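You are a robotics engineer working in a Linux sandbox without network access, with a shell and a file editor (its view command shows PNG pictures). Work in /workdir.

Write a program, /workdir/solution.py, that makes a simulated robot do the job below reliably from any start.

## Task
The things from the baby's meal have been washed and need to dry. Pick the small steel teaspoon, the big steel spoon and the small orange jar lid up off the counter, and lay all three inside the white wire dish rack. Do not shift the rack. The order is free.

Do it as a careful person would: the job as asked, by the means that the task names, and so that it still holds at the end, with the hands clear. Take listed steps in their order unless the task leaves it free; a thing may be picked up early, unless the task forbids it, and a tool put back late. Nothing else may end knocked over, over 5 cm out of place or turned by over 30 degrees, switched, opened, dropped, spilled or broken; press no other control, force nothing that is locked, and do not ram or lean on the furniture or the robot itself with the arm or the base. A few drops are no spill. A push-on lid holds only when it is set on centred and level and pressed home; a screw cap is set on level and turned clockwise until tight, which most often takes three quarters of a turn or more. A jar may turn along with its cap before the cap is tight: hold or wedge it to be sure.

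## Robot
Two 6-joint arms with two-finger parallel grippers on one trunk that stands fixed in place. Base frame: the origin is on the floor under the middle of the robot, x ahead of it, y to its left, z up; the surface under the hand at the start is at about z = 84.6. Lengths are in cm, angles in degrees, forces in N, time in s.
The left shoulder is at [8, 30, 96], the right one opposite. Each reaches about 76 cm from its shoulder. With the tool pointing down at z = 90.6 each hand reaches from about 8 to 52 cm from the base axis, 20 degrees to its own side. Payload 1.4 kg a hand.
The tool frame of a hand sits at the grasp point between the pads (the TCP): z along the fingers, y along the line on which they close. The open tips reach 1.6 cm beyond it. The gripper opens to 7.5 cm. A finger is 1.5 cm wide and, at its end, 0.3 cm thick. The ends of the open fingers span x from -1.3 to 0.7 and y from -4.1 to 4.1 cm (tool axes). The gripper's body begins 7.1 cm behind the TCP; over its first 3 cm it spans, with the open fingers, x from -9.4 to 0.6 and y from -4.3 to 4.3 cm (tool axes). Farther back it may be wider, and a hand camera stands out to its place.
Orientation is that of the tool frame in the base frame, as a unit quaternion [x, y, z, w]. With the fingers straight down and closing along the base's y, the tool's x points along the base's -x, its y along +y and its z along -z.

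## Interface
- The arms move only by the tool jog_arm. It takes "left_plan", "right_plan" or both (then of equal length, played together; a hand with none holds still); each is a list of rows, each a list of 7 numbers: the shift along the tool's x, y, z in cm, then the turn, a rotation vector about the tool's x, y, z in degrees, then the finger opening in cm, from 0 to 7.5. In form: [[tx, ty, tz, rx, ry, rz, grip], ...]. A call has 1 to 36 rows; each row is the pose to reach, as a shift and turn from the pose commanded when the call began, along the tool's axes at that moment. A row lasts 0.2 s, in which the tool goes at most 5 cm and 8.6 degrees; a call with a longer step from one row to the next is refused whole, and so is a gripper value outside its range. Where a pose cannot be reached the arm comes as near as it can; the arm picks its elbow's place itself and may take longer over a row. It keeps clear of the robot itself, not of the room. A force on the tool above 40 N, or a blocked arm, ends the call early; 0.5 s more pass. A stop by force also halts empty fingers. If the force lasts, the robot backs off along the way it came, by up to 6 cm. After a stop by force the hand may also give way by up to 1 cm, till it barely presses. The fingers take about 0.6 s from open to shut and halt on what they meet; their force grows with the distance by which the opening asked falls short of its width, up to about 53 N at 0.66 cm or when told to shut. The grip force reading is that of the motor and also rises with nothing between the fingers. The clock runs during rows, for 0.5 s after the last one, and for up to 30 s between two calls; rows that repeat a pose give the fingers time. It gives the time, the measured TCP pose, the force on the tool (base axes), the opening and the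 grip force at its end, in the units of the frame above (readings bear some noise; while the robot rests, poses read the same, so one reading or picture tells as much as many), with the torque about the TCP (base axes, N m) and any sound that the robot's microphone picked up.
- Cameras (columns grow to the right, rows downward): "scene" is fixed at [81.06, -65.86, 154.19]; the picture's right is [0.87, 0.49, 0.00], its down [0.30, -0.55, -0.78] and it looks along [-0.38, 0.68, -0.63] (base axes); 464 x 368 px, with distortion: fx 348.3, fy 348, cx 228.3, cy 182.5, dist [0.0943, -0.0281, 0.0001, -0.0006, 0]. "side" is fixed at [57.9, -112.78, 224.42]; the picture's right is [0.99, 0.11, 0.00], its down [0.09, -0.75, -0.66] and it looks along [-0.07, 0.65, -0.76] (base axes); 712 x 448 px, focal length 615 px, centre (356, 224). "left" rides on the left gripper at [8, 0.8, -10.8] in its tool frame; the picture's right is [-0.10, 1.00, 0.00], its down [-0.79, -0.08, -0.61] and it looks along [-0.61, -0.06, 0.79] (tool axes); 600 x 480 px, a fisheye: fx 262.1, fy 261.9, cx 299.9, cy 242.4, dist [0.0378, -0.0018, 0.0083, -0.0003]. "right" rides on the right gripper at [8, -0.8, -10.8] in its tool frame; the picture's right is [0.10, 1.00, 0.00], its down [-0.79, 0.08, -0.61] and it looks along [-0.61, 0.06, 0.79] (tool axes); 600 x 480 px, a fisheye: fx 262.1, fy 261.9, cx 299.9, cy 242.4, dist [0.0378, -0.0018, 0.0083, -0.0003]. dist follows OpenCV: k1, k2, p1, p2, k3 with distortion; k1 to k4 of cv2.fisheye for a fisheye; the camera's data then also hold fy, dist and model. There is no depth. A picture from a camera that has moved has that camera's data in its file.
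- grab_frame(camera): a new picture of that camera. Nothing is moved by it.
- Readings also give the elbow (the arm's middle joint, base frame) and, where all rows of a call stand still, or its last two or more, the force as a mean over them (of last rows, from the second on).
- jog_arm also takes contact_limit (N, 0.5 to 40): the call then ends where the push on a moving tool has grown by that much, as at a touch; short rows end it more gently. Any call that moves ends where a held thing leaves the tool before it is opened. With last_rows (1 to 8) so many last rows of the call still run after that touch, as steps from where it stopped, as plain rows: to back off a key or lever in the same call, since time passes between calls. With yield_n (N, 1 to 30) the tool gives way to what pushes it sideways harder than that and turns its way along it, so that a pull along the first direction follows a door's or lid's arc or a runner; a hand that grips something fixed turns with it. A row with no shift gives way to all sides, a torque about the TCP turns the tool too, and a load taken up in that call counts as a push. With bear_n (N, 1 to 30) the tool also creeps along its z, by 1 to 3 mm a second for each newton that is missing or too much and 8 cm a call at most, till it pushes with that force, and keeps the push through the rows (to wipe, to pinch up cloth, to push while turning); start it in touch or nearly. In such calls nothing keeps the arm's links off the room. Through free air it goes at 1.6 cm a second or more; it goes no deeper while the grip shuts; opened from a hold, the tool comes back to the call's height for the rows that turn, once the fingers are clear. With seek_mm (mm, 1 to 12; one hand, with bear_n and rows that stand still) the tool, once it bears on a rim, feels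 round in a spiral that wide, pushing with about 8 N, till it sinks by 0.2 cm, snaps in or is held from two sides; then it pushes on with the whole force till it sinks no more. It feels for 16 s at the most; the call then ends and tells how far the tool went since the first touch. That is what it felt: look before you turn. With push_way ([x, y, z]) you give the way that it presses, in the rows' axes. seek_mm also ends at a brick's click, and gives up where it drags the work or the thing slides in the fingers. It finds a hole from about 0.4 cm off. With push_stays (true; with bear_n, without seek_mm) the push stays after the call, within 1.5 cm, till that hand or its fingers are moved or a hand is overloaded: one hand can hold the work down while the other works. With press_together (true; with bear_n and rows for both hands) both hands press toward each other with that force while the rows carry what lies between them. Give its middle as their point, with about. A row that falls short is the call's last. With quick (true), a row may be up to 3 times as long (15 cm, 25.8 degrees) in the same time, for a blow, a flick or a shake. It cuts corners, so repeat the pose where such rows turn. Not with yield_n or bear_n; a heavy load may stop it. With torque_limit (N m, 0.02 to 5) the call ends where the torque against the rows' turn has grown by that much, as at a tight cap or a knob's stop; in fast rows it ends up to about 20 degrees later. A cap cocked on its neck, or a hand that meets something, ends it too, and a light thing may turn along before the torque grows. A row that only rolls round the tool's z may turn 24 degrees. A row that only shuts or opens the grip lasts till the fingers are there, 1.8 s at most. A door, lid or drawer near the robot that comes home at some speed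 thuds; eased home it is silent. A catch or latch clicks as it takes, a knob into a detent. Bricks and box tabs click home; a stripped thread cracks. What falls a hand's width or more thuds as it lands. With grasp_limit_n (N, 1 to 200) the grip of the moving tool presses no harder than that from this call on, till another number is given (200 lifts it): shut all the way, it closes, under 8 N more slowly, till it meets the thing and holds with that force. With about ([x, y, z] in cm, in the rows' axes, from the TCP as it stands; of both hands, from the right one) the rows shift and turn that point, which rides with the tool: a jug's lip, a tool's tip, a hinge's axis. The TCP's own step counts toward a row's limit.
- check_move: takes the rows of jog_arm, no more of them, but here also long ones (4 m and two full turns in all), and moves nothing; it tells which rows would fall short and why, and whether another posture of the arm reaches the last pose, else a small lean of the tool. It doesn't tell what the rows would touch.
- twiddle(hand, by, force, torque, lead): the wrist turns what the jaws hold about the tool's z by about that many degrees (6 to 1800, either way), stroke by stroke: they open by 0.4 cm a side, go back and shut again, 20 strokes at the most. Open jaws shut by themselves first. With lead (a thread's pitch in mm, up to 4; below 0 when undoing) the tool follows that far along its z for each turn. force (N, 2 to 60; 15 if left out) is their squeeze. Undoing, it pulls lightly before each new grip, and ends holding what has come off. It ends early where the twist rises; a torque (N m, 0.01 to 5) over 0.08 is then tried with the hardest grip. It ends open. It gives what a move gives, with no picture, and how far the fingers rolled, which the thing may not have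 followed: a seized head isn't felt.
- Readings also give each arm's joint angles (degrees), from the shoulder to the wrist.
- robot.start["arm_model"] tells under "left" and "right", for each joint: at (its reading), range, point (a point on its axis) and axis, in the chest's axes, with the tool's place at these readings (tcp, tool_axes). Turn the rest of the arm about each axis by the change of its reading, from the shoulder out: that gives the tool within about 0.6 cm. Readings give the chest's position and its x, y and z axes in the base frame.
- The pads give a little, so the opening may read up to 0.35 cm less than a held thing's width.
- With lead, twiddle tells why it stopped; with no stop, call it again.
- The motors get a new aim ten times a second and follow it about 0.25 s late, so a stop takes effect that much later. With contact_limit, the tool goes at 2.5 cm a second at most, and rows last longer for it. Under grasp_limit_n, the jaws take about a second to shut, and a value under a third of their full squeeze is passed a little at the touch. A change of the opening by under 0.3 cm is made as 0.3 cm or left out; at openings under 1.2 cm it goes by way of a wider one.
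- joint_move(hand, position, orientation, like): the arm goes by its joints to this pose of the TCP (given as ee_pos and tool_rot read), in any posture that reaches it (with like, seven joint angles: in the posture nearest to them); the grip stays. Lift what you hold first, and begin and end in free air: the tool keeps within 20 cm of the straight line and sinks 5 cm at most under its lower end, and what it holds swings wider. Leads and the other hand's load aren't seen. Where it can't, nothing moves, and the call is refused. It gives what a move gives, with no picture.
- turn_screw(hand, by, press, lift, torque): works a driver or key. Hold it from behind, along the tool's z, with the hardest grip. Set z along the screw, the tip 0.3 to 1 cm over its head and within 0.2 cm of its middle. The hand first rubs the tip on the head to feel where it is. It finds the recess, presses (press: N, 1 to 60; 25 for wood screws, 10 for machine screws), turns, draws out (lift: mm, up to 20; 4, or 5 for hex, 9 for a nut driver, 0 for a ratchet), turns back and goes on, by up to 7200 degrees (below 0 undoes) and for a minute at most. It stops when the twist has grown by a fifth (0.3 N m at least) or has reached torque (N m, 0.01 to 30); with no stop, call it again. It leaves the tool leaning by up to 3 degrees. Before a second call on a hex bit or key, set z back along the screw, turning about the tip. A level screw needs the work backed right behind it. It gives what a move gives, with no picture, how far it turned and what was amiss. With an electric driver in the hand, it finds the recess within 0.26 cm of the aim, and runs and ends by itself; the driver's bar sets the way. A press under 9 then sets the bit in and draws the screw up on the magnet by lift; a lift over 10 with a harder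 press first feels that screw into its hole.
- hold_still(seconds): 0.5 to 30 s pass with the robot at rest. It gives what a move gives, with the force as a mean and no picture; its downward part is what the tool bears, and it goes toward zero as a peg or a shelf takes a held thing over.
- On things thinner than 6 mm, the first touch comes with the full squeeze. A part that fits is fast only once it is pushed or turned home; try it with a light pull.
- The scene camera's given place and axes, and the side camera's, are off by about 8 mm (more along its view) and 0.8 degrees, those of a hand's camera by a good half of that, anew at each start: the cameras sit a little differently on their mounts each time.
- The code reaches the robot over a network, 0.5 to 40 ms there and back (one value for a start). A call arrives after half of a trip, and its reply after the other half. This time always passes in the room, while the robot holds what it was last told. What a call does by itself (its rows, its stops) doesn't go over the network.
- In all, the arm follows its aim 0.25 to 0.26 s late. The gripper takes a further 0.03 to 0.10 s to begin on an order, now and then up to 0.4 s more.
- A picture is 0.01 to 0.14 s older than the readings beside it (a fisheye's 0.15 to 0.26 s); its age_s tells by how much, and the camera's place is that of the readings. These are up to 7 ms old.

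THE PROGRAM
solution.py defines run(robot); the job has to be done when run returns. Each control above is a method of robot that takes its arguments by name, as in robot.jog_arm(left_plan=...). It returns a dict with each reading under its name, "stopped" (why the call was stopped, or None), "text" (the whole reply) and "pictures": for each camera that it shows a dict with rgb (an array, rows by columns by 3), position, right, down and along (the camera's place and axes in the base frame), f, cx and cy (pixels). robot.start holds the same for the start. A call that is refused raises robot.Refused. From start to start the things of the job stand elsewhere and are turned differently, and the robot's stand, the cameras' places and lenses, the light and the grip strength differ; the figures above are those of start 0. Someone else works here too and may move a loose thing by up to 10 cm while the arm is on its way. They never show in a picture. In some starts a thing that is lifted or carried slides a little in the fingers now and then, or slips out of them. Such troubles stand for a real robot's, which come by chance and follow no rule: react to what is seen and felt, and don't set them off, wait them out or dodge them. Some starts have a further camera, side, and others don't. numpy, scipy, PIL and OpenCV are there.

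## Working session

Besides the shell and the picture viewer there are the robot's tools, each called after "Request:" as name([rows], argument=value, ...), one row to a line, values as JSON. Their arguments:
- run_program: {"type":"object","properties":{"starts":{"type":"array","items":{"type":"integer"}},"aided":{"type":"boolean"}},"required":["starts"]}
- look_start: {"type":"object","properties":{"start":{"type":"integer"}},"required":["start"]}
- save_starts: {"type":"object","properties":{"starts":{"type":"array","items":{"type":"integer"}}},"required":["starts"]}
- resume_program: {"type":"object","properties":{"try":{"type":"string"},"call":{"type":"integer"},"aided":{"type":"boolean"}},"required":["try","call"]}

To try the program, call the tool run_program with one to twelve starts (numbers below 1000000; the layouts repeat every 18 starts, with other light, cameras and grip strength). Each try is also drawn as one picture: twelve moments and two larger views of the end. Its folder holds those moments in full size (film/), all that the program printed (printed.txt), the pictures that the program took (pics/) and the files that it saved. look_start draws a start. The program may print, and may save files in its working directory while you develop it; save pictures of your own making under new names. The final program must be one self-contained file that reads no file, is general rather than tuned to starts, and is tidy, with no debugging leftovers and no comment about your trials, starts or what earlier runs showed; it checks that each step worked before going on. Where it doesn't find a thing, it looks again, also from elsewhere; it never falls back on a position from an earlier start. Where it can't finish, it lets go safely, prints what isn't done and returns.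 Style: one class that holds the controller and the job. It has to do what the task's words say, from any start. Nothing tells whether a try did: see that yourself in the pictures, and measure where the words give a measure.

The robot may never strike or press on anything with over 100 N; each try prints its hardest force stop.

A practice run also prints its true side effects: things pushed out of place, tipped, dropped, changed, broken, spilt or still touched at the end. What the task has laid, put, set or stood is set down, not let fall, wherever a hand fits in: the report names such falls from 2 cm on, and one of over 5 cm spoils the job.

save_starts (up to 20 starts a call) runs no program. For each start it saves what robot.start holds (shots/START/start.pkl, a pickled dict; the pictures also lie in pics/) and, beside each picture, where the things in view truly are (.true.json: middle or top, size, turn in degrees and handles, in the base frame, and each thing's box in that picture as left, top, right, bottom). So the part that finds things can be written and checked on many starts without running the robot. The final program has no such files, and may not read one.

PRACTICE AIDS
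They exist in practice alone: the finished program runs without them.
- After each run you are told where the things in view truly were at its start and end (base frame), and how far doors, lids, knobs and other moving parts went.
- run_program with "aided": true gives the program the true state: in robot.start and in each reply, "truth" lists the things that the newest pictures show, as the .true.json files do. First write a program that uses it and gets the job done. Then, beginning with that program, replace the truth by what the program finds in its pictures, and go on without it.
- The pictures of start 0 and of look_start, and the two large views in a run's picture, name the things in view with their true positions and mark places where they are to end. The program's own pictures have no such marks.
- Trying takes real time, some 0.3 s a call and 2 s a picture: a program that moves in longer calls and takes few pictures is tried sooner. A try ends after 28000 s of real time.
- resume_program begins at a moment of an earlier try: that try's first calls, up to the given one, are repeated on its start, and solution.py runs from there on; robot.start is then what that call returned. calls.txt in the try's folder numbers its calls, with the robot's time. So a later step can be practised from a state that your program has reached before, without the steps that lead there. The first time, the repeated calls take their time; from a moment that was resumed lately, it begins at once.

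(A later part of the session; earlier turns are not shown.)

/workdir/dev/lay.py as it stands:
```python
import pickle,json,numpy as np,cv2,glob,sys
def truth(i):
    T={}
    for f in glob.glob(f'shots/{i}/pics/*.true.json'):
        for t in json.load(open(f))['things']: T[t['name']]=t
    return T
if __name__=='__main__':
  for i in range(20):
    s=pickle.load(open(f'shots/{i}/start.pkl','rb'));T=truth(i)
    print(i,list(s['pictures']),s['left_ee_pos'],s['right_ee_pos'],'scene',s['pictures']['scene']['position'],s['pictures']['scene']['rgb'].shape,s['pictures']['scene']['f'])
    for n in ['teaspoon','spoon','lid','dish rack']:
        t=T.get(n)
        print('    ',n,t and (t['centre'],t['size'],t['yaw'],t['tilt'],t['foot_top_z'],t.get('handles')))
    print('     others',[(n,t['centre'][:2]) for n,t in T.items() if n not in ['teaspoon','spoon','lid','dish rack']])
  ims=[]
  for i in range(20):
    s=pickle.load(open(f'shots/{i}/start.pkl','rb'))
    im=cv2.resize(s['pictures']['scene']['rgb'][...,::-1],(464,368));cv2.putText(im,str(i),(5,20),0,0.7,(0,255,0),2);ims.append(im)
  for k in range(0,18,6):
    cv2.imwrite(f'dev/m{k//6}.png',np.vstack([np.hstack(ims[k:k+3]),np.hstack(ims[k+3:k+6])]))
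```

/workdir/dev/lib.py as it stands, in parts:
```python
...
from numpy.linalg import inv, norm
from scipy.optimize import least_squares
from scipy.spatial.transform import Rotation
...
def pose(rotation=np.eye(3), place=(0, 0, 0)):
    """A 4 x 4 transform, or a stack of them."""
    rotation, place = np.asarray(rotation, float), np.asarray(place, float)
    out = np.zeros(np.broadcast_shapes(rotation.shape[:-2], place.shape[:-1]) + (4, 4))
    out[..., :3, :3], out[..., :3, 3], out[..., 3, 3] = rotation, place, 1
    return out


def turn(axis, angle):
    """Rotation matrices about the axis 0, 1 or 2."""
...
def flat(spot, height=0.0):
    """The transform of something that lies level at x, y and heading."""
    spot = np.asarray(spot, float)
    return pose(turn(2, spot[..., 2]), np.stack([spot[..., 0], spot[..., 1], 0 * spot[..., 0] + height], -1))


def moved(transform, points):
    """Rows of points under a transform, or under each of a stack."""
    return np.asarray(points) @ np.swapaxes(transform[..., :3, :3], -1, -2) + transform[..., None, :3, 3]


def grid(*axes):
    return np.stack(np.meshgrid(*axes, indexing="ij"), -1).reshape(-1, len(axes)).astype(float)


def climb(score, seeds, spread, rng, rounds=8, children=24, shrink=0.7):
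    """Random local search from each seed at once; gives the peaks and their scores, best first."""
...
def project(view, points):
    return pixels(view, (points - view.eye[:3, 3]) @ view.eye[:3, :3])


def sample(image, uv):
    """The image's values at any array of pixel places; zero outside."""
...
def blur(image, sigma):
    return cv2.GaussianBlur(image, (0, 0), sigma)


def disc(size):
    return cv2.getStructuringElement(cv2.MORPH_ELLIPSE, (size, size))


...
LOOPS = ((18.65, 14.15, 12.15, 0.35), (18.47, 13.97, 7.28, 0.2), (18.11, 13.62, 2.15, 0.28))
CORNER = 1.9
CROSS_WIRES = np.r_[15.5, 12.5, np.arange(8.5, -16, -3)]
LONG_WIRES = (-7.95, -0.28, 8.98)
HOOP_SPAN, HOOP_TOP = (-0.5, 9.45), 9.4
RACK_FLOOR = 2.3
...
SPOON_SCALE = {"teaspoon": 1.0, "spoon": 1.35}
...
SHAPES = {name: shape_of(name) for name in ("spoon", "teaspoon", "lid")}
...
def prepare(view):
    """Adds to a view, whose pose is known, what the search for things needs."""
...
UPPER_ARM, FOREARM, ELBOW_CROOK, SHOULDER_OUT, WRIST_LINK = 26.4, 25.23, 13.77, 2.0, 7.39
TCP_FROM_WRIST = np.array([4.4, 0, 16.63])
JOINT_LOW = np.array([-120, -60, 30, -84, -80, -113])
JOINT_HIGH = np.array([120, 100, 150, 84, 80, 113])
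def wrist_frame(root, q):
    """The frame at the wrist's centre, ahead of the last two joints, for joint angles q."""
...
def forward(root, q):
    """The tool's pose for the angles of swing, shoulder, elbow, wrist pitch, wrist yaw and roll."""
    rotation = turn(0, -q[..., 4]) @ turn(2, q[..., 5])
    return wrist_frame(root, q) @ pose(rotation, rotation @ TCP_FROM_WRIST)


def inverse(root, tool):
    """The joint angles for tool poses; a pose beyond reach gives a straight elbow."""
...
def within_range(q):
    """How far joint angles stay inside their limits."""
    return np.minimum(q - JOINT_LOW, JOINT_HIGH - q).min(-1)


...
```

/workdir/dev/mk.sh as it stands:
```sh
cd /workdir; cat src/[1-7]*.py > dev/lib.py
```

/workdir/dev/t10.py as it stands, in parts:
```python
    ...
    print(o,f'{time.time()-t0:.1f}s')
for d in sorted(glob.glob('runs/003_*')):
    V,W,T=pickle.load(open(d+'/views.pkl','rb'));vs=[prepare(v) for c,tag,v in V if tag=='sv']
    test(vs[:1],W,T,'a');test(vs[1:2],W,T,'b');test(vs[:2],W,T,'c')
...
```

View /workdir/dev/a.png

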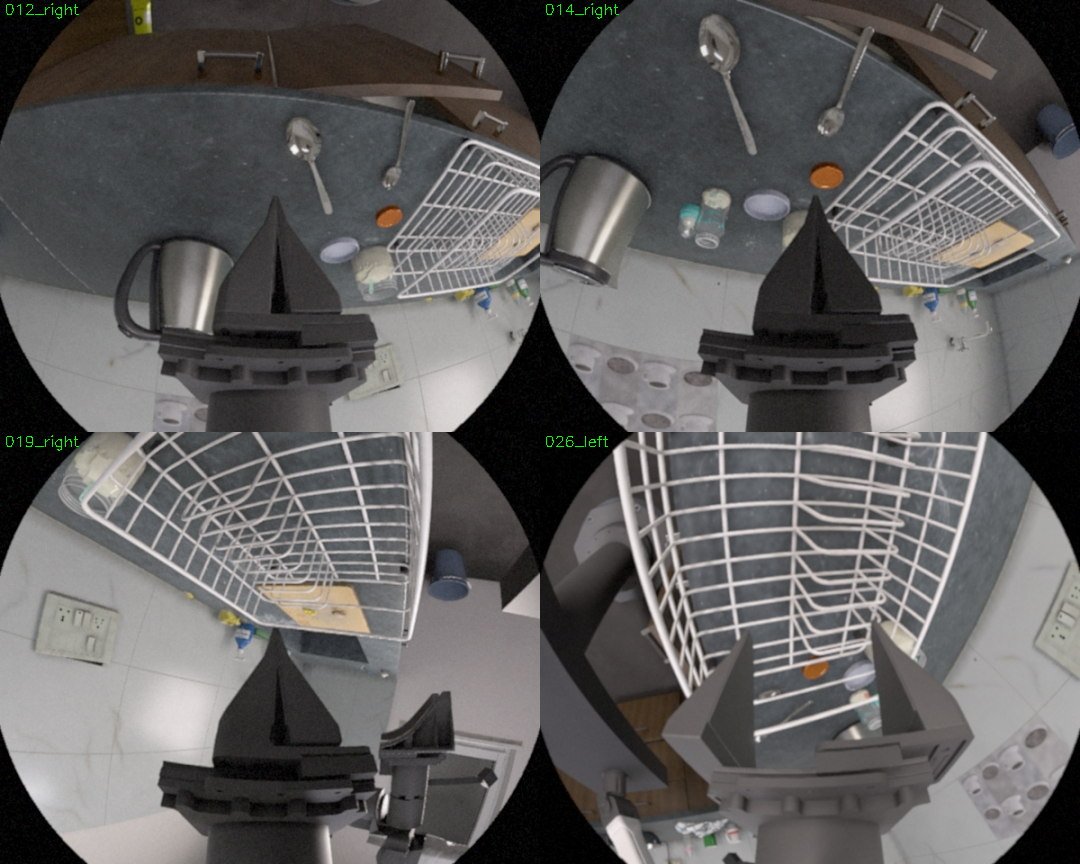

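```bash
cd /workdir && cat > src/50_room.py <<'E'
# ---------------------------------------------------------------- clearance

# balls (x, y, z, radius) that fill the shut left finger, the rest of the hand, and the wrist
FINGER = np.array([(0.4, 0.15, 1.3, 0.3), (-0.4, 0.15, 1.3, 0.3), (0.3, 0.35, 0, 0.4), (-1.5, 0.35, 0, 0.45),
                   (0, 0.7, -1.6, 0.7), (-2.5, 0.7, -1.6, 0.75), (-0.4, 1.2, -3.8, 1.1), (-3.5, 1.2, -3.8, 1.1),
                   *grid([-0.4, -3, -5.5, -8], [1.3], [-6], [1.1])])
PALM = np.r_[grid([-0.4, -3, -5.7, -8.4], [-3.6, 3.6], [-8.2], [1.1]), grid([-0.4, -8.4], [-1.2, 1.2], [-8.2], [1.1]),
             grid([-4.4], [0], [-11, -14, -17, -20], [3]), np.linspace((1.6, 0, -8.7, 0.7), (6.3, 0, -10.5, 0.7), 4),
             grid([8.4], [-0.8, 0.8], [-11.4], [1.7])]
WRIST = np.array([(-6, 0, 0, 3.8), (0, 0, -WRIST_LINK, 4)])
TIP_BALLS = 8
CRUISE_HEIGHT = 15.0


def hand_balls(opening):
    """The hand's balls in the tool frame, those of the fingertips first."""
    finger = FINGER + [0, opening / 2, 0, 0]
    return np.r_[np.stack([finger, finger * [1, -1, 1, 1]], 1).reshape(-1, 4), PALM]


def moved_balls(transform, balls):
    middles = moved(transform, balls[:, :3])
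    return np.concatenate([middles, np.broadcast_to(balls[:, 3:], middles.shape[:-1] + (1,))], -1)


def lowest(balls):
    return (balls[..., 2] - balls[..., 3]).min(-1)


def outside_rack(points):
    """The level distance of points from the rack's flaring wall, below zero within it."""
    x, y, top, _ = LOOPS[0]
    dx, dy = np.abs(points[..., 0]) - x + CORNER, np.abs(points[..., 1]) - y + CORNER
    flare = 0.053 * np.clip(top - points[..., 2], 0, 10)
    return np.hypot(np.maximum(dx, 0), np.maximum(dy, 0)) + np.minimum(np.maximum(dx, dy), 0) - CORNER + flare


def side_gap(balls, others):
    """The least gap from balls to the rack's wall and hoops and to the points of other things."""
    z = balls[..., 2]
    wall = np.hypot(outside_rack(balls), z - np.clip(z, LOOPS[2][2], LOOPS[0][2])) - 0.35
    low, high = (CROSS_WIRES[-1] + 0.4, HOOP_SPAN[0], 2), (CROSS_WIRES[2] + 0.4, HOOP_SPAN[1], HOOP_TOP)
    hoops = norm(balls[..., :3] - np.clip(balls[..., :3], low, high), axis=-1) - 0.2
    rest = np.minimum(others.query(balls[..., :3], distance_upper_bound=7)[0], 7) - 0.5
    return (np.minimum(np.minimum(wall, hoops), rest) - balls[..., 3]).min(-1)


def tool_at(arm, q):
    """The tool's true pose when the joints read q."""
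    return forward(arm.root, q + arm.offset)


def joints_for(arm, tool):
    return inverse(arm.root, tool) - arm.offset


def arm_balls(arm, q, opening):
    return np.concatenate([moved_balls(tool_at(arm, q), hand_balls(opening)),
                           moved_balls(wrist_frame(arm.root, q + arm.offset), WRIST)], -2)


def arm_gap(balls, others):
    """The least gap of the hand and wrist; the fingertips alone may touch the counter or the rack's floor."""
    body = balls[..., TIP_BALLS:, :]
    above = body[..., 2] - body[..., 3] - RACK_FLOOR * (outside_rack(body) < 0)
    return np.minimum(side_gap(balls, others), 1.5 * above.min(-1))


def risk(gap):
    """The cost of passing at a gap: one at a touch, next to nothing from 2 cm on."""
    return np.exp(-np.maximum(gap, 0) / 0.6) + np.maximum(-gap, 0) / 0.3


# ---------------------------------------------------------------- paths

SHOULDER_UP = np.array([0, -1, 0, 0, 0, 0])
RAISES = np.arange(0, 36.0)


def sweep(arm, q, others):
    """The least gap and the lowest point of the arm with its load, for any array of postures."""
    balls = arm_balls(arm, q, arm.width)
    gap, bottom = arm_gap(balls, others), lowest(balls)
    if arm.load:
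        load = moved_balls(tool_at(arm, q) @ arm.held, SHAPES[arm.load].balls)
        floor = np.hypot(np.maximum(outside_rack(load), 0), load[..., 2] - 2) - 0.35 - load[..., 3]
        gap, bottom = np.min([gap, side_gap(load, others), floor.min(-1)], 0), np.minimum(bottom, lowest(load))
    return gap, bottom


def raise_needed(arm, q, others):
    """How far the shoulder has to rise from each posture to clear all, and the risk on the way."""
    gap, bottom = sweep(arm, q[:, None] + RAISES[:, None] * SHOULDER_UP, others)
    clear = (bottom > CRUISE_HEIGHT) & (gap > 2)
    clear[:, -1] = True
    angle = RAISES[clear.argmax(1)]
    return angle, (risk(gap) * (RAISES <= angle[:, None])).sum(1)


def way_up(arm, q, others):
    """Postures from q up to free air: a straight draw-back where that helps, then a rise by the shoulder."""
    length, heading, rise = np.r_[np.zeros((1, 3)), grid([1.5, 3.5, 6, 9], range(0, 360, 20), [0.4, 2])].T
    shifts = np.c_[length * np.cos(np.radians(heading)), length * np.sin(np.radians(heading)), rise]
    wanted = pose(place=shifts[:, None] * np.linspace(0, 1, 7)[:, None]) @ tool_at(arm, q)
    drawn = np.clip(joints_for(arm, wanted), np.minimum(q, JOINT_LOW), np.maximum(q, JOINT_HIGH))
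    astray = norm((tool_at(arm, drawn) - wanted)[..., :3, 3], axis=-1).max(1)
    angle, rising = raise_needed(arm, drawn[:, -1], others)
    best = (rising + (risk(sweep(arm, drawn, others)[0]).mean(1) + 0.08) * (length + rise / 2) + 5 * astray).argmin()
    return np.r_[drawn[best], [drawn[best, -1] + angle[best] * SHOULDER_UP]]


def way_across(arm, start, goal, others):
    """Postures from one place in free air to another."""
    between = np.linspace(start, goal, 8)[1:-1]
    return np.r_[between + raise_needed(arm, between, others)[0][:, None] * SHOULDER_UP, [goal]]


E
cat > src/60_plan.py <<'E'
# ---------------------------------------------------------------- plans
# A plan is a row of numbers: the spot where the thing lies (x, y, heading), the hold on it (place
# along it, yaw, tilt and side lean of the hand) and the berth it goes to (x, y, heading, pitch, roll).

SPOT, HOLD, BERTH = slice(0, 3), slice(3, 7), slice(7, 12)
FINGERS_DOWN = np.diag([-1.0, 1, -1])
PAD_MIDDLE = np.array([0, 0, 0.9])
PICK_OPENING = {"spoon": 3.0, "teaspoon": 2.6, "lid": 6.9}
RELEASE_OPENING = {"spoon": 2.0, "teaspoon": 1.8, "lid": 6.2}
LID_SEATS = ((CROSS_WIRES[1:] + CROSS_WIRES[:-1]) / 2)[-np.diff(CROSS_WIRES) < 3.5]


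def hand_rotation(yaw, tilt, lean=0.0):
    return turn(2, yaw) @ turn(0, lean) @ turn(1, -tilt) @ FINGERS_DOWN


def grasp_pose(name, hold):
    """The tool's pose in the frame of a lying thing, with the open fingertips just on the ground."""
    along, yaw, tilt, lean = np.moveaxis(hold, -1, 0)
    tool = pose(hand_rotation(yaw, tilt, lean), along[..., None] * [1, 0, 0]) @ pose(place=-PAD_MIDDLE)
    tool[..., 2, 3] -= lowest(moved_balls(tool, hand_balls(PICK_OPENING[name])[:TIP_BALLS]))
    return tool


def berth_pose(name, berth, grasp):
    """The pose of a held thing at a berth, so low that it or a fingertip meets the ground there."""
    x, y, heading, pitch, roll = np.moveaxis(berth, -1, 0)
    place = pose(turn(2, heading) @ turn(1, pitch) @ turn(0, roll), np.stack([x, y, 0 * x], -1))
    tips = moved_balls(place @ grasp, hand_balls(RELEASE_OPENING[name])[:TIP_BALLS])
    bottom = np.minimum(lowest(moved_balls(place, SHAPES[name].balls)), lowest(tips))
    place[..., 2, 3] = ground_at(place) - bottom
    return place


def ground_at(place):
    return RACK_FLOOR * (outside_rack(place[..., :3, 3]) < 0)


def posture_cost(arm, tool, opening, others):
    """The risk of a collision or of a joint's limit, for a stack of tool poses."""
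    q = joints_for(arm, tool)
    margin = within_range(q)
    cost = risk(margin / 3) + norm((tool_at(arm, q) - tool)[:, :3, 3], axis=1) + 15.0
    cost[margin > -3] += risk(arm_gap(arm_balls(arm, q[margin > -3], opening), others)) - 15
    return cost


def pick_cost(arm, name, plans, others):
    along, _, tilt, lean = plans[:, HOLD].T
    along = along / SPOON_SCALE.get(name, 1)
    awkward = 0.03 * (along - 0.5) ** 2 + 3 * np.maximum(np.abs(along) - 1.2, 0) + (lean / 30) ** 2 + (tilt / 200) ** 2
    return awkward + posture_cost(arm, flat(plans[:, SPOT]) @ grasp_pose(name, plans[:, HOLD]), PICK_OPENING[name], others)


def berth_cost(arm, name, berths, grasp, others):
    place = berth_pose(name, berths, grasp)
    fall = place[:, 2, 3] - ground_at(place)
    slant = norm(berths[:, 3:], axis=1) / (25 if name == "lid" else 60)
    return (posture_cost(arm, place @ grasp, RELEASE_OPENING[name], others) + (fall / 1.8) ** 2 + slant ** 2
            + 0.7 * risk(side_gap(moved_balls(place, SHAPES[name].balls), others)))


def unsteady_in_rack(name, spots):
    """A cost for lying where the floor's wires would not bear the thing well."""
    x, y, heading = spots.T
    cost = np.maximum(outside_rack(spots * [1, 1, 0]) + 2, 0) * 5
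    if name == "lid":
        return cost + 2 * np.abs(x[:, None] - LID_SEATS).min(1) + 0.08 * np.minimum((y - LONG_WIRES[0]) ** 2 / 2, 1)
    return cost + 2 * np.sin(np.radians(heading)) ** 4


def random_holds(name, count, rng):
    """Holds to start a search from, and the step by which it varies them."""
    holds = rng.uniform([-0.5, 0, -40, -10], [1.2, 0, 48, 10], (count, 4))
    holds[:, 1] = rng.choice([0, 180], count)
    free = np.array([0, 0, 1, 0]) if name == "lid" else 1
    return holds * free, np.array([0.3, 0, 5, 3]) * free


def random_berths(points, count, rng):
    """Level berths at some of the points, and the step by which a search varies them."""
    berths = np.c_[rng.choice(points, count)[:, :2], rng.uniform(0, 360, count), np.zeros((count, 2))]
    return berths, np.array([1.0, 1.0, 6, 2, 4])


def cheapest(cost, seeds, step, rng, count=10):
    """The row of least cost that a search from the best seeds finds, and its cost."""
    rows = seeds[np.argsort(cost(seeds))[:count]]
    rows, _ = climb(lambda r: -cost(r), rows, step, rng, rounds=8, children=30, shrink=0.9)
    rows, values = climb(lambda r: -cost(r), rows[:3], step / 2, rng, rounds=16, children=50, shrink=0.87)
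    return rows[0], -values[0]


def plan_carry(arm, name, spots, goal, others, rng, spot_cost=None):
    """The best plan for one arm, and its cost.

    The thing lies at one of the spots; with spot_cost the spot is to be chosen too. goal holds
    points where the thing may go and a cost for lying there."""
    def start_cost(plans):
        return pick_cost(arm, name, plans, others) + (spot_cost(plans[:, SPOT]) if spot_cost else 0)

    def cost(plans):
        berths = plans[:, BERTH]
        return (start_cost(plans) + goal.cost(berths[:, :3])
                + berth_cost(arm, name, berths, grasp_pose(name, plans[:, HOLD]), others))

    holds, hold_step = random_holds(name, 3000, rng)
    picks = np.c_[rng.choice(spots, len(holds)), holds]
    spot_step = np.array([1, 1, 6]) * bool(spot_cost)
    if name == "lid":
        picks[:, 2], spot_step[2] = rng.uniform(0, 360, len(picks)), 6
    costs = start_cost(picks)
    if costs.min() > 15:
        return None, np.inf
    bands = np.floor(picks[:, 5] / 10) + picks[:, 4]
    picks = np.array([picks[bands == band][costs[bands == band].argmin()] for band in np.unique(bands[costs < costs.min() + 3])])
    berths, berth_step = random_berths(goal.points, 20000, rng)
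    berths = berths[np.argsort(goal.cost(berths[:, :3]))[:7000]]
    return cheapest(cost, np.c_[rng.choice(picks, len(berths)), berths], np.r_[spot_step, hold_step, berth_step], rng)


def rack_goal(name):
    return SimpleNamespace(points=grid(np.arange(-15, 15.5, 0.5), range(-12, 13)), cost=lambda spots: unsteady_in_rack(name, spots))


E
sed -i 's/^import itertools\n//; s/^from scipy.optimize import least_squares/from scipy.spatial import cKDTree/; /^import itertools/d' src/10_geom.py
sh dev/mk.sh
cat > dev/p2.py <<'E'
import sys;sys.path.insert(0,'dev')
from lib import *
from lay import truth
import pickle,time
np.set_printoptions(precision=1,suppress=True,linewidth=200,formatter={'float':lambda x:'%.0f'%x if abs(x)>15 else '%.1f'%x})
rng=np.random.default_rng(0)
for i in map(int,sys.argv[1:]):
    T=truth(i);t=T['dish rack'];W=flat([*t['centre'][:2],t['yaw']],t['foot_top_z'][0])
    arms={h:SimpleNamespace(root=inv(W)@pose(place=[6,y,96]),offset=np.zeros(6),width=0,load=None) for h,y in(('L',30),('R',-30))}
    spots={n:np.r_[moved(inv(W),[T[n]['centre']])[0,:2],T[n]['yaw']-t['yaw']] for n in SHAPES};places={n:flat(s) for n,s in spots.items()}
    lo,hi=((21,-11),(45,8)) if i!=17 else ((-16,-45),(2,-17))
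    pts=grid(range(lo[0],hi[0]),range(lo[1],hi[1]))
    for n in SHAPES:
        t0=time.time()
        others=cKDTree(np.vstack([moved(p,SHAPES[m].balls[:,:3]) for m,p in places.items() if m!=n]))
        def cc(s):
            b=moved(flat(s),SHAPES[n].balls[:,:3]);return risk(np.minimum(b[...,:2]-lo,hi-b[...,:2]).min((1,2))+1.5)
        res=[(*plan_carry(a,n,spots[n][None],rack_goal(n),others,rng),h) for h,a in arms.items()]
        p,c,h=min(res,key=lambda r:r[1]);o=f'{i} {n[:3]} {h} {c:.2f} {p[2:] if p is not None else 0}'
        if c>.45:
            p2,c2=plan_carry(arms['L'],n,random_berths(pts,3000,rng)[0][:,:3],rack_goal(n),others,rng,cc)
            g=SimpleNamespace(points=p2[None,:2],cost=lambda s:cc(s)+.05*((s[:,:2]-p2[:2])**2).sum(1)+(n!='lid')*6*(1-np.cos(np.radians(s[:,2]-p2[2]))))
            p1,c1=plan_carry(arms['R'],n,spots[n][None],g,others,rng)
            o+=f' | {c1:.2f} {p1[2:7]} + {c2:.2f} {p2}'
            if c1+c2+.15<c:p=p2;o+=' STAGE'
        places[n]=flat(p[7:10],2.3);print(o,f'{time.time()-t0:.1f}s')
E
python3 dev/p2.py 0 2 3 6 7 8 12 17
```

```text
0 spo R 0.11 [-11.0 0.6 180 41 -0.9 -0.6 -5.8 353 0.3 3.1] 0.3s
0 tea R 0.54 [0.0 1.0 180 49 3.8 -3.0 -9.5 367 1.7 -0.1] | 0.20 [0.0 1.2 180 49 0.8] + 0.25 [29 -3.8 244 1.1 180 38 -2.5 0.4 -9.8 174 -0.8 7.3] 1.4s
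0 lid R 2.04 [356 0.0 0.0 -28 0.0 14.0 -0.4 235 -3.1 -13.5] | 0.23 [357 0.0 0.0 -30 0.0] + 0.34 [29 -6.8 69 0.0 0.0 38 0.0 14.0 -7.5 349 -3.4 -1.2] STAGE 1.1s
2 spo R 2.02 [149 -0.2 0.0 44 0.0 6.6 -9.3 174 0.4 5.4] | 0.52 [149 0.7 0.0 3.8 -2.4] + 0.12 [32 -2.4 235 1.2 180 42 0.2 1.7 -5.8 190 0.2 -0.7] STAGE 0.9s
2 tea L 0.29 [113 -0.0 0.0 45 1.3 9.1 -8.3 359 2.1 -6.8] 0.6s
2 lid R 3.14 [165 0.0 0.0 51 0.0 14.0 -3.1 82 -3.8 -6.8] | 0.41 [170 0.0 0.0 50 0.0] + 0.47 [30 -8.1 52 0.0 0.0 35 0.0 -11.0 -7.0 180 5.0 -1.5] STAGE 1.2s
3 spo R 0.11 [-62 0.8 180 43 -0.0 -0.9 -6.1 353 0.1 1.0] 0.3s
3 tea L 0.22 [99 0.6 0.0 29 -0.9 -2.4 -9.6 351 -1.5 -6.9] 0.6s
3 lid R 2.56 [174 0.0 0.0 50 0.0 14.0 -3.7 81 1.4 -8.0] | 0.29 [356 0.0 0.0 -31 0.0] + 0.39 [28 -8.0 80 0.0 0.0 43 0.0 14.0 -7.3 355 4.7 -1.4] STAGE 1.1s
6 spo L 0.10 [59 0.3 0.0 40 -0.9 1.1 -6.9 1.9 0.3 1.1] 0.5s
6 tea L 0.33 [-69 0.7 180 36 -3.2 -8.9 -3.6 -1.0 -1.3 14.2] 0.6s
6 lid R 2.94 [162 0.0 0.0 51 0.0 14.0 -5.0 80 1.3 -5.9] | 0.50 [167 0.0 0.0 51 0.0] + 0.33 [33 -2.0 71 0.0 0.0 38 0.0 14.0 -7.1 358 0.1 -0.5] STAGE 1.2s
7 spo R 1.92 [-44 1.2 180 40 -1.3 6.2 -6.9 354 -1.8 8.9] | 0.57 [-44 0.2 180 3.5 -4.0] + 0.12 [34 -2.9 42 0.4 0.0 45 -0.1 4.6 -6.4 6.7 -0.1 0.7] STAGE 0.8s
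7 tea L 0.26 [91 0.4 0.0 41 -6.4 -9.1 -4.4 175 2.0 -7.5] 0.6s
7 lid R 4.22 [156 0.0 0.0 52 0.0 7.0 -3.6 105 1.3 -3.8] | 3.40 [87 0.0 0.0 44 0.0] + 1.45 [30 -6.8 55 0.0 0.0 33 0.0 14.0 -6.0 2.6 -2.1 1.5] 1.1s
8 spo R 0.07 [167 0.5 0.0 30 -1.2 1.2 -6.3 180 -0.2 -2.8] 0.3s
8 tea L 0.24 [-67 0.8 180 34 -7.3 8.0 -10.5 175 0.2 8.8] 0.6s
8 lid R 1.71 [14.9 0.0 0.0 -20 0.0 14.0 -1.0 231 -1.1 -10.2] | 0.14 [7.0 0.0 0.0 -28 0.0] + 0.42 [32 -4.3 56 0.0 0.0 41 0.0 -14.0 -7.4 178 2.3 2.5] STAGE 1.2s
12 spo R 2.00 [18 -0.1 0.0 39 -1.1 7.0 -5.9 173 -1.9 -4.3] | 0.34 [18 0.8 0.0 15 0.9] + 0.12 [28 -1.3 68 0.6 0.0 44 -0.3 1.0 -6.8 365 0.3 -0.6] STAGE 0.9s
12 tea R 0.69 [0.0 1.2 180 49 -6.6 -1.4 -2.8 354 1.2 10.4] | 1.43 [0.0 1.2 180 48 -1.5] + 0.28 [31 -3.9 56 -0.5 0.0 40 -1.8 -8.6 -4.1 175 0.9 -9.7] 1.3s
12 lid R 2.69 [169 0.0 0.0 51 0.0 1.0 -7.5 176 -1.3 0.3] | 0.42 [169 0.0 0.0 50 0.0] + 0.40 [28 -6.9 60 0.0 0.0 38 0.0 -14.0 -7.2 181 -1.3 0.1] STAGE 1.2s
17 spo R 1.98 [-180 1.5 180 41 0.4 -7.1 -8.3 182 -0.3 -4.7] | 1.02 [-180 1.1 180 31 3.7] + 0.12 [-7.3 -24 155 1.1 180 38 1.1 1.2 -6.0 188 0.4 -0.0] STAGE 0.9s
17 tea R 2.02 [-95 0.6 180 39 0.7 -9.6 -9.3 174 1.0 -2.5] | 1.91 [-95 1.1 180 7.3 -2.4] + 0.30 [-8.5 -23 351 0.0 0.0 43 -2.0 4.1 -9.8 353 -1.8 -6.8] 1.2s
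17 lid L 1.36 [333 0.0 0.0 48 0.0 4.0 -9.9 335 -2.6 -6.9] | 0.06 [17 0.0 0.0 29 0.0] + 1.60 [-11.1 -29 312 0.0 0.0 41 0.0 1.0 -7.6 353 -0.5 -0.4] 1.1s
```

```bash
cd /workdir && python3 - <<'E'
s=open('src/60_plan.py').read()
a=s.index('def random_holds')
s=s[:a]+'''def rack_goal(name):
    """A goal holds points where a thing may be laid and a cost for lying at any spot."""
    return SimpleNamespace(points=grid(np.arange(-15, 15.5, 0.5), range(-12, 13)), cost=lambda spots: unsteady_in_rack(name, spots))


def carry_cost(arm, name, goal, plans, others):
    berths = plans[:, BERTH]
    return (pick_cost(arm, name, plans, others) + goal.cost(berths[:, :3])
            + berth_cost(arm, name, berths, grasp_pose(name, plans[:, HOLD]), others))


def random_berths(goal, count, rng):
    """Level berths, from the better part of a goal."""
    spots = np.c_[rng.choice(goal.points, 3 * count), rng.uniform(0, 360, 3 * count)]
    return np.c_[spots[np.argsort(goal.cost(spots))[:count]], np.zeros((count, 3))]


def draft_plans(arm, name, spots, goal, others, rng):
    """Random plans that begin with a likely pick, and for each the index of its spot."""
    source = rng.integers(len(spots), size=4000)
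    picks = np.c_[spots[source], rng.uniform([-0.5, 0, -40, -10], [1.2, 0, 50, 10], (len(source), 4))]
    if name == "lid":
        picks[:, 2], picks[:, [3, 6]] = rng.uniform(0, 360, len(source)), 0
    else:
        picks[:, 4] = rng.choice([0, 180], len(source))
    costs = pick_cost(arm, name, picks, others)
    bands = np.floor(picks[:, 5] / 10) + picks[:, 4]
    kept = np.concatenate([np.argsort(costs + 99 * (bands != band))[:8] for band in np.unique(bands)])
    kept = rng.choice(kept[costs[kept] < costs.min() + 2], 7000)
    return np.c_[picks[kept], random_berths(goal, len(kept), rng)], source[kept]


def search_step(name):
    """How a search varies each number of a plan; the round lid may be taken from any side."""
    return np.r_[(0, 0, 6, 0, 0, 5, 0) if name == "lid" else (0, 0, 0, 0.3, 0, 5, 3), 1, 1, 6, 2, 4, 0.2]


def cheapest(cost, seeds, step, rng, count=12):
    """The row of least cost that a search from the best seeds finds, and its cost."""
    rows = seeds[np.argsort(cost(seeds))[:count]]
    rows, _ = climb(lambda r: -cost(r), rows, step, rng, rounds=10, children=30, shrink=0.9)
    rows, values = climb(lambda r: -cost(r), rows[:3], step / 2, rng, rounds=24, children=50, shrink=0.91)
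    return rows[0], -values[0]


def plan_direct(arm, name, spot, goal, others, rng):
    """The best plan for one arm, and its cost."""
    drafts, _ = draft_plans(arm, name, spot[None], goal, others, rng)
    return cheapest(lambda plans: carry_cost(arm, name, goal, plans, others), drafts, search_step(name), rng)


def plan_relay(first, second, name, spot, counter, others, rng):
    """The best two plans by which one arm lays a thing on the counter and one takes it on to the rack."""
    rack, shared = rack_goal(name), 2 if name == "lid" else 3

    def legs(rows):
        one, two = np.split(rows.copy(), 2, axis=1)
        two[:, :shared] = one[:, BERTH][:, :shared]
        return one, two

    def cost(rows):
        one, two = legs(rows)
        return carry_cost(first, name, counter, one, others) + carry_cost(second, name, rack, two, others)

    near = norm(counter.points - second.root[:2, 3], axis=1) < REACH
    if not near.any():
        return None, None, np.inf
    one, _ = draft_plans(first, name, spot[None], SimpleNamespace(points=counter.points[near], cost=counter.cost), others, rng)
    one = one[np.argsort(carry_cost(first, name, counter, one, others))[:120]]
    two, source = draft_plans(second, name, one[:, BERTH][:, :3], rack, others, rng)
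    row, value = cheapest(cost, np.c_[one[source], two], np.tile(search_step(name), 2) * 0.7, rng)
    one, two = legs(row[None])
    return one[0], two[0], value


'''
s=s.replace("slice(7, 12)","slice(7, 13)").replace("""(place
# along it, yaw, tilt and side lean of the hand) and the berth it goes to (x, y, heading, pitch, roll).""","""(place
# along it, yaw, tilt and side lean of the hand) and the berth it goes to (x, y, heading, pitch,
# roll and the lift it needs there to lie on another thing).""")
s=s.replace("x, y, heading, pitch, roll = np","x, y, heading, pitch, roll, lift = np").replace("ground_at(place) - bottom","ground_at(place) - bottom + np.maximum(lift, 0)").replace("norm(berths[:, 3:], axis=1)","norm(berths[:, 3:5], axis=1)")
s=s.replace("(fall / 1.8) ** 2","(fall / 2.5) ** 2").replace("PICK_OPENING = ","REACH = 68.0\nPICK_OPENING = ",1)
open('src/60_plan.py','w').write(s)
s=open('src/50_room.py').read()
s=s.replace("distance_upper_bound=7)[0], 7) - 0.5","distance_upper_bound=7)[0], 7)")
open('src/50_room.py','w').write(s)
s=open('dev/p2.py').read()
s=s[:s.index('    for n in SHAPES:\n        t0')]+'''    extra=np.array([[999.,0,0]])
    for n in ['lid0',*SHAPES]:
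        t0=time.time();pre=n=='lid0';n=n.rstrip('0')
        others=cKDTree(np.vstack([moved(p,SHAPES[m].balls[:,:3]) for m,p in places.items() if m!=n and not pre]+[extra if n!='lid' else [[999,0,0]]]))
        def cc(s):
            b=moved(flat(s),SHAPES[n].balls[:,:3]);return risk(np.minimum(b[...,:2]-lo,hi-b[...,:2]).min((1,2))+1.5)
        res=[(*plan_direct(a,n,spots[n],rack_goal(n),others,rng),h) for h,a in arms.items() if norm(spots[n][:2]-a.root[:2,3])<REACH]
        p,c,h=min(res,key=lambda r:r[1]);o=f'{i} {n[:3]} {h} {c:.2f} {p[2:]}'
        if c>.45:
            p1,p2,c2=plan_relay(arms['R'],arms['L'],n,spots[n],SimpleNamespace(points=pts,cost=cc),others,rng)
            if c2+.15<c:p=p2;o=f'{i} {n[:3]} ({c:.1f}) RELAY {c2:.2f} {p1[[2,5]]} {p2}'
        if pre:extra=moved(flat(p[7:10],2.3),SHAPES['lid'].balls[:,:3]*[1.6,1.6,1]);continue
        places[n]=flat(p[7:10],2.3);print(o,f'{time.time()-t0:.1f}s')
'''
open('dev/p2.py','w').write(s)
E
sh dev/mk.sh; python3 dev/p2.py 0 1 2 4 6 7 12 14 16 17 17
```

```text
0 spo R 0.44 [-11.0 1.0 0.0 -18 1.2 2.5 -8.7 22 5.2 5.4 -0.3] 0.3s
0 tea R 0.63 [0.0 1.2 180 49 1.8 -4.3 -5.8 352 -3.3 9.9 0.7] 1.8s
0 lid (1.3) RELAY 0.63 [357 -30] [29 -5.4 57 0.0 0.0 39 0.0 14.0 -7.3 0.8 -1.1 -2.8 -0.0] 1.7s
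1 spo R 0.41 [-58 0.2 180 40 -2.4 0.1 -5.1 369 3.0 9.3 0.2] 0.6s
1 tea R 0.59 [0.0 1.1 180 49 -2.5 -1.3 -7.6 359 -5.6 -1.2 -0.6] 1.7s
1 lid (1.2) RELAY 0.54 [1.1 -30] [32 -4.9 76 0.0 0.0 41 0.0 14.0 -7.6 351 -0.2 -2.6 0.2] 1.6s
2 spo (2.2) RELAY 0.22 [149 9.4] [36 -5.4 31 -0.3 0.0 47 1.6 0.4 -6.0 10.8 0.4 -2.0 0.0] 1.3s
2 tea L 0.32 [113 -0.1 0.0 46 1.4 -8.8 -4.3 178 3.3 -14.4 -0.1] 0.8s
2 lid (2.7) RELAY 0.80 [170 50] [33 -3.0 58 0.0 0.0 45 0.0 14.0 -7.2 352 2.9 0.8 0.0] 1.8s
4 spo (0.5) RELAY 0.30 [197 4.1] [35 -1.4 55 0.8 0.0 38 -1.9 -5.8 -6.1 177 5.5 -1.2 -0.0] 1.8s
4 tea (0.7) RELAY 0.46 [0.0 48] [37 -8.4 354 1.0 0.0 40 3.2 9.5 -5.8 363 6.3 2.3 0.0] 1.8s
4 lid R 1.08 [177 0.0 0.0 49 0.0 1.0 -7.1 179 3.2 -2.5 0.5] 1.8s
6 spo L 0.13 [59 0.5 0.0 41 0.5 -6.8 -6.4 168 0.1 2.1 0.0] 0.7s
6 tea L 0.20 [-69 0.9 180 37 -1.1 -4.1 -4.0 352 -0.4 9.3 -0.1] 0.8s
6 lid (2.6) RELAY 0.88 [167 51] [34 -2.7 43 0.0 0.0 41 0.0 14.0 -7.1 -7.6 0.5 1.2 -0.1] 1.8s
7 spo (2.2) RELAY 0.30 [-44 20] [38 -4.2 223 1.1 180 45 -0.1 0.7 -9.4 167 0.7 2.5 0.1] 1.4s
7 tea L 0.22 [91 0.3 0.0 43 -4.4 -8.8 -4.4 173 2.4 -4.3 -0.0] 0.8s
7 lid R 3.34 [156 0.0 0.0 52 0.0 4.0 -5.1 108 -0.2 2.4 -0.1] 1.8s
12 spo (2.1) RELAY 0.38 [18 -3.4] [35 -5.8 27 0.6 0.0 46 2.9 6.1 -6.9 361 5.4 -2.8 -0.1] 1.3s
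12 tea (0.9) RELAY 0.47 [0.0 49] [30 -1.8 245 1.0 180 43 -1.9 -9.6 -5.2 352 -5.2 2.6 0.0] 1.8s
12 lid R 1.36 [169 0.0 0.0 50 0.0 1.0 -6.0 170 2.5 -4.2 0.4] 1.7s
14 spo L 0.30 [28 -0.2 0.0 45 0.7 6.2 -5.8 367 5.3 2.9 -0.1] 0.7s
14 tea (0.6) RELAY 0.36 [0.0 49] [35 -4.1 236 0.5 180 38 -3.6 9.1 -10.1 169 -0.3 7.0 0.1] 1.8s
14 lid (0.8) RELAY 0.49 [3.3 -27] [27 -5.3 290 0.0 0.0 -25 0.0 -11.0 -7.3 1.3 -0.5 -0.6 -0.2] 1.7s
16 spo R 0.45 [7.0 0.5 0.0 43 -1.9 0.3 -6.7 184 -3.1 -6.2 0.4] 1.3s
16 tea L 0.42 [246 0.2 180 32 2.7 9.7 -8.6 172 -7.0 4.3 -0.1] 0.7s
16 lid (1.2) RELAY 0.78 [176 50] [28 -3.2 66 0.0 0.0 41 0.0 -14.0 -6.7 174 -0.8 -1.5 0.1] 1.7s
17 spo (2.2) RELAY 0.66 [-180 20] [-9.6 -31 286 0.2 0.0 47 8.4 3.6 -4.6 -2.4 2.2 2.6 0.4] 1.3s
17 tea (1.9) RELAY 0.48 [-95 14.1] [-10.3 -30 132 0.7 180 41 -3.6 0.2 -10.3 164 7.7 1.3 -0.1] 1.6s
17 lid L 0.83 [330 0.0 0.0 48 0.0 4.0 -7.3 365 -0.3 -2.6 -0.2] 1.5s
17 spo (2.1) RELAY 0.68 [-180 39] [-10.2 -31 281 0.4 0.0 46 10.6 3.6 -4.6 -3.0 -4.4 4.8 -0.3] 1.3s
17 tea (1.9) RELAY 0.51 [-95 22] [-10.9 -29 133 0.5 180 38 -2.6 -0.8 -6.7 184 -3.9 -2.6 -0.0] 1.6s
17 lid L 1.01 [331 0.0 0.0 48 0.0 4.0 -6.9 2.0 -1.8 -0.3 0.1] 1.5s
```

```bash
cd /workdir && cat > dev/p3.py <<'E'
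import sys;sys.path.insert(0,'dev')
from lib import *
from lay import truth
import pickle,time
np.set_printoptions(precision=1,suppress=True,linewidth=200)
s=pickle.load(open('shots/7/start.pkl','rb'));print([(j['at'],j['range']) for j in s['arm_model']['right']['joints']] if 'joints' in s['arm_model']['right'] else s['arm_model']['right'])
for i in (7,6,2):
    T=truth(i);t=T['dish rack'];W=flat([*t['centre'][:2],t['yaw']],t['foot_top_z'][0]);print(i,W[2,3])
    arm=SimpleNamespace(root=inv(W)@pose(place=[6,-30,96]),offset=np.zeros(6))
    sp=moved(inv(W),[T['lid']['centre']])[0,:2]
    for tilt in(46,48,50,52,55,60):
      o=f'  {tilt}'
      for lean in (0,-8,8):
        p=grid([sp[0]],[sp[1]],range(110,200),[0],[0],[tilt],[lean]);tool=flat(p[:,:3])@grasp_pose('lid',p[:,3:]);q=joints_for(arm,tool);b=arm_balls(arm,q,6.6)
        g=side_gap(b,cKDTree([[999,0,0]]))
        for e in(30,20):
            k=np.where(q[:,2]>e,g,-9).argmax();o+=f' | l{lean} e{e}: {p[k,2]:.0f} {g[k] if q[k,2]>e else -9:.1f}'
      print(o,'cam',lowest(b[k,8:]).round(1))
E
python3 dev/p3.py
```

```text
{'at': [0.27, 26.55, 0.0, 93.2, 59.56, 89.72, -0.26], 'range': [[-148.0, 173.0], [-88.0, 118.0], [0.0, 0.0], [2.0, 175.0], [-88.0, 88.0], [2.0, 178.0], [-118.0, 118.0]], 'point': [[6.0, -30.0, -4.09], [8.0, -29.99, 0.0], [8.0, -29.99, 0.0], [19.8, -29.93, 23.62], [44.05, -29.81, 16.67], [48.09, -29.8, 9.32], [44.18, -29.8, 5.74]], 'axis': [[0.0, 0.0, 1.0], [-0.0048, 1.0, 0.0], [0.0, 0.0, 0.0], [-0.0048, 1.0, 0.0], [-0.0048, 1.0, 0.0], [-0.9999, -0.0048, -0.0121], [0.0121, 0.0049, -0.9999]], 'slides': [False, False, False, False, False, False, False], 'tcp': [39.94, -29.78, -7.41], 'tool_axes': [[-0.9999, -0.0094, -0.0121], [-0.0095, 0.9999, 0.0048], [0.0121, 0.0049, -0.9999]]}
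7 85.6
  46 | l0 e30: 137 -0.8 | l0 e20: 137 -0.8 | l-8 e30: 147 -0.6 | l-8 e20: 147 -0.6 | l8 e30: 137 -1.0 | l8 e20: 140 -0.9 cam 1.8
  48 | l0 e30: 133 -0.8 | l0 e20: 154 -0.8 | l-8 e30: 162 -0.6 | l-8 e20: 164 -0.4 | l8 e30: 142 -0.6 | l8 e20: 144 -0.5 cam 1.5
  50 | l0 e30: 155 -0.3 | l0 e20: 157 -0.2 | l-8 e30: 165 0.1 | l-8 e20: 166 0.2 | l8 e30: 145 -0.2 | l8 e20: 147 -0.1 cam 1.0
  52 | l0 e30: 157 0.1 | l0 e20: 159 0.3 | l-8 e30: 166 0.5 | l-8 e20: 168 0.7 | l8 e30: 149 0.3 | l8 e20: 150 0.4 cam 0.5
  55 | l0 e30: 161 1.0 | l0 e20: 162 1.1 | l-8 e30: 169 1.4 | l-8 e20: 170 1.5 | l8 e30: 153 0.7 | l8 e20: 154 0.8 cam -0.3
  60 | l0 e30: 165 1.6 | l0 e20: 166 1.7 | l-8 e30: 172 2.0 | l-8 e20: 173 2.1 | l8 e30: 158 1.0 | l8 e20: 160 1.1 cam -1.6
6 85.4
  46 | l0 e30: 162 -0.6 | l0 e20: 164 -0.4 | l-8 e30: 174 0.2 | l-8 e20: 176 0.4 | l8 e30: 152 -0.5 | l8 e20: 154 -0.5 cam 1.8
  48 | l0 e30: 165 0.0 | l0 e20: 167 0.2 | l-8 e30: 176 0.8 | l-8 e20: 177 0.9 | l8 e30: 155 -0.1 | l8 e20: 157 0.0 cam 1.5
  50 | l0 e30: 167 0.5 | l0 e20: 169 0.7 | l-8 e30: 177 1.3 | l-8 e20: 179 1.5 | l8 e30: 158 0.4 | l8 e20: 160 0.5 cam 1.0
  52 | l0 e30: 170 1.1 | l0 e20: 171 1.2 | l-8 e30: 178 1.7 | l-8 e20: 180 1.9 | l8 e30: 161 0.9 | l8 e20: 163 1.0 cam 0.5
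  55 | l0 e30: 172 1.8 | l0 e20: 174 2.0 | l-8 e30: 178 2.3 | l-8 e20: 178 2.3 | l8 e30: 164 1.3 | l8 e20: 166 1.4 cam -0.3
  60 | l0 e30: 176 2.2 | l0 e20: 177 2.2 | l-8 e30: 178 2.3 | l-8 e20: 178 2.3 | l8 e30: 169 1.5 | l8 e20: 171 1.7 cam -1.6
2 85.9
  46 | l0 e30: 167 -0.2 | l0 e20: 169 -0.0 | l-8 e30: 178 0.6 | l-8 e20: 180 0.8 | l8 e30: 156 -0.4 | l8 e20: 158 -0.3 cam 1.8
  48 | l0 e30: 169 0.3 | l0 e20: 171 0.5 | l-8 e30: 179 1.1 | l-8 e20: 180 1.2 | l8 e30: 159 0.1 | l8 e20: 161 0.2 cam 1.5
  50 | l0 e30: 171 0.8 | l0 e20: 173 1.0 | l-8 e30: 180 1.5 | l-8 e20: 180 1.5 | l8 e30: 162 0.6 | l8 e20: 164 0.7 cam 1.0
  52 | l0 e30: 173 1.4 | l0 e20: 175 1.5 | l-8 e30: 180 1.9 | l-8 e20: 180 1.9 | l8 e30: 164 1.0 | l8 e20: 166 1.1 cam 0.5
  55 | l0 e30: 175 2.1 | l0 e20: 177 2.2 | l-8 e30: 178 2.3 | l-8 e20: 178 2.3 | l8 e30: 168 1.5 | l8 e20: 169 1.5 cam -0.3
  60 | l0 e30: 178 2.3 | l0 e20: 180 2.4 | l-8 e30: 178 2.3 | l-8 e20: 178 2.3 | l8 e30: 172 1.7 | l8 e20: 173 1.8 cam -1.6
```

```bash
cd /workdir && python3 - <<'E'
s=open('src/60_plan.py').read()
s=s.replace("picks[:, 2], picks[:, [3, 6]] = rng.uniform(0, 360, len(source)), 0","picks[:, 2], picks[:, 3] = rng.uniform(0, 360, len(source)), 0")
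s=s.replace("(0, 0, 6, 0, 0, 5, 0) if","(0, 0, 6, 0, 0, 4, 2) if")
s=s.replace("    along = along / SPOON_SCALE.get(name, 1)\n","    along, lean = along / SPOON_SCALE.get(name, 1), lean / (12 if name == \"lid\" else 30)\n").replace("(lean / 30) ** 2","lean ** 2")
open('src/60_plan.py','w').write(s)
s=open('src/40_arm.py').read().replace("[-120, -60, 30,","[-120, -60, 26,")
open('src/40_arm.py','w').write(s)
E
cat > src/55_counter.py <<'E'
# ---------------------------------------------------------------- the counter

PLAN_CELLS = np.arange(-70.0, 71)


def bare_pixels(view, beside):
    """The part of a hand camera's picture that shows plain counter like that at the points beside."""
    uv = project(view, beside)
    uv = uv[sample(view.clear, uv) > 0.99]
    if len(uv) < 10:
        return np.zeros_like(view.clear)
    colour = np.log(blur(cv2.medianBlur(view.rgb, 5), 1.2) + 0.02)
    colour -= np.median(sample(colour, uv), 0)
    shade = colour.mean(2)
    tint = norm(blur(colour - shade[..., None], 1.5), axis=2)
    plain = (tint < 0.13) & (np.abs(shade + 0.2) < 0.8) & (np.hypot(*np.gradient(shade)) < 0.035) & (view.clear > 0.5)
    _, labels = cv2.connectedComponents(cv2.morphologyEx(plain.astype(np.uint8), cv2.MORPH_OPEN, disc(5)))
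    met = labels[uv[:, 1].astype(int), uv[:, 0].astype(int)]
    return cv2.dilate(np.isin(labels, met[met > 0]).astype(np.float32), disc(5))


def map_counter(views, places):
    """The free counter as a goal, and points on whatever else stands on it; places holds the known things."""
    cells = grid(PLAN_CELLS, PLAN_CELLS, [0]).reshape(len(PLAN_CELLS), -1, 3).swapaxes(0, 1)
    known = cKDTree(np.vstack([moved(place, SHAPES[name].balls[:, :3]) for name, place in places.items()]))
    from_known = known.query(cells)[0]
    masks = [bare_pixels(view, cells[(np.abs(from_known - 3.5) < 1) & (outside_rack(cells) > 2)]) for view in views]

    def shown(images, points):
        return np.any([sample(image, project(view, points)) > 0.5 for image, view in zip(images, views)], 0)

    bare = shown(masks, cells)
    top = np.zeros(bare.shape, np.uint8)
    if bare.any():
        cv2.fillConvexPoly(top, cv2.convexHull(cv2.findNonZero(bare.astype(np.uint8))), 1)
    covered = (top > 0) & ~bare & (from_known > 3) & (outside_rack(cells) > 2)
    covered = cv2.morphologyEx(covered.astype(np.uint8), cv2.MORPH_OPEN, np.ones((3, 3))) > 0
    room = cv2.distanceTransform(top * (~covered & (outside_rack(cells) > 0)), cv2.DIST_L2, 5)
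    columns = cells[covered][:, None] + np.arange(0.5, 18, 1.5)[:, None] * [0, 0, 1]
    solid = np.cumprod(shown([view.clear for view in views], columns) & ~shown(masks, columns), 1) > 0
    return SimpleNamespace(points=cells[room > 4], room=room, clutter=columns[solid])


def counter_goal(counter, name):
    def cost(spots):
        middles = moved(flat(spots), SHAPES[name].balls[:, :3])
        return 3 * risk(sample(counter.room, middles[..., :2] - PLAN_CELLS[0]).min(1) / 2 - 1)

    return SimpleNamespace(points=counter.points, cost=cost)


E
sh dev/mk.sh; cat > dev/t13.py <<'E'
import sys;sys.path.insert(0,'dev')
from lib import *
import pickle,glob,time
ims=[]
for d in sorted(glob.glob('runs/003_*')):
    V,W,T=pickle.load(open(d+'/views.pkl','rb'));vs=[prepare(v) for c,tag,v in V if tag=='sv'][:2]
    pl={n:inv(W)@flat([*T[n]['centre'][:2],T[n]['yaw']],W[2,3]) for n in SHAPES};t0=time.time()
    c=map_counter(vs,pl);print(time.time()-t0,len(c.clutter))
    xs=np.arange(-70.5,70.5,.25);im=sample(vs[1].rgb,project(vs[1],grid(xs,xs,[0]))).reshape(len(xs),-1,3).swapaxes(0,1)
    im=np.ascontiguousarray((255*im[...,::-1]**.7).astype('u1'))
    for p in c.points:im[int((p[1]+70.5)*4),int((p[0]+70.5)*4)]=(0,255,0)
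    for p in c.clutter:cv2.circle(im,(int((p[0]+70.5)*4),int((p[1]+70.5)*4)),1,(0,int(p[2]*14),255),-1)
    ims.append(im[140:480,260:])
cv2.imwrite('dev/a.png',np.hstack(ims))
E
python3 dev/t13.py
```

```text
0.04626178741455078 10812
0.044889211654663086 8348
0.04203295707702637 6685
```

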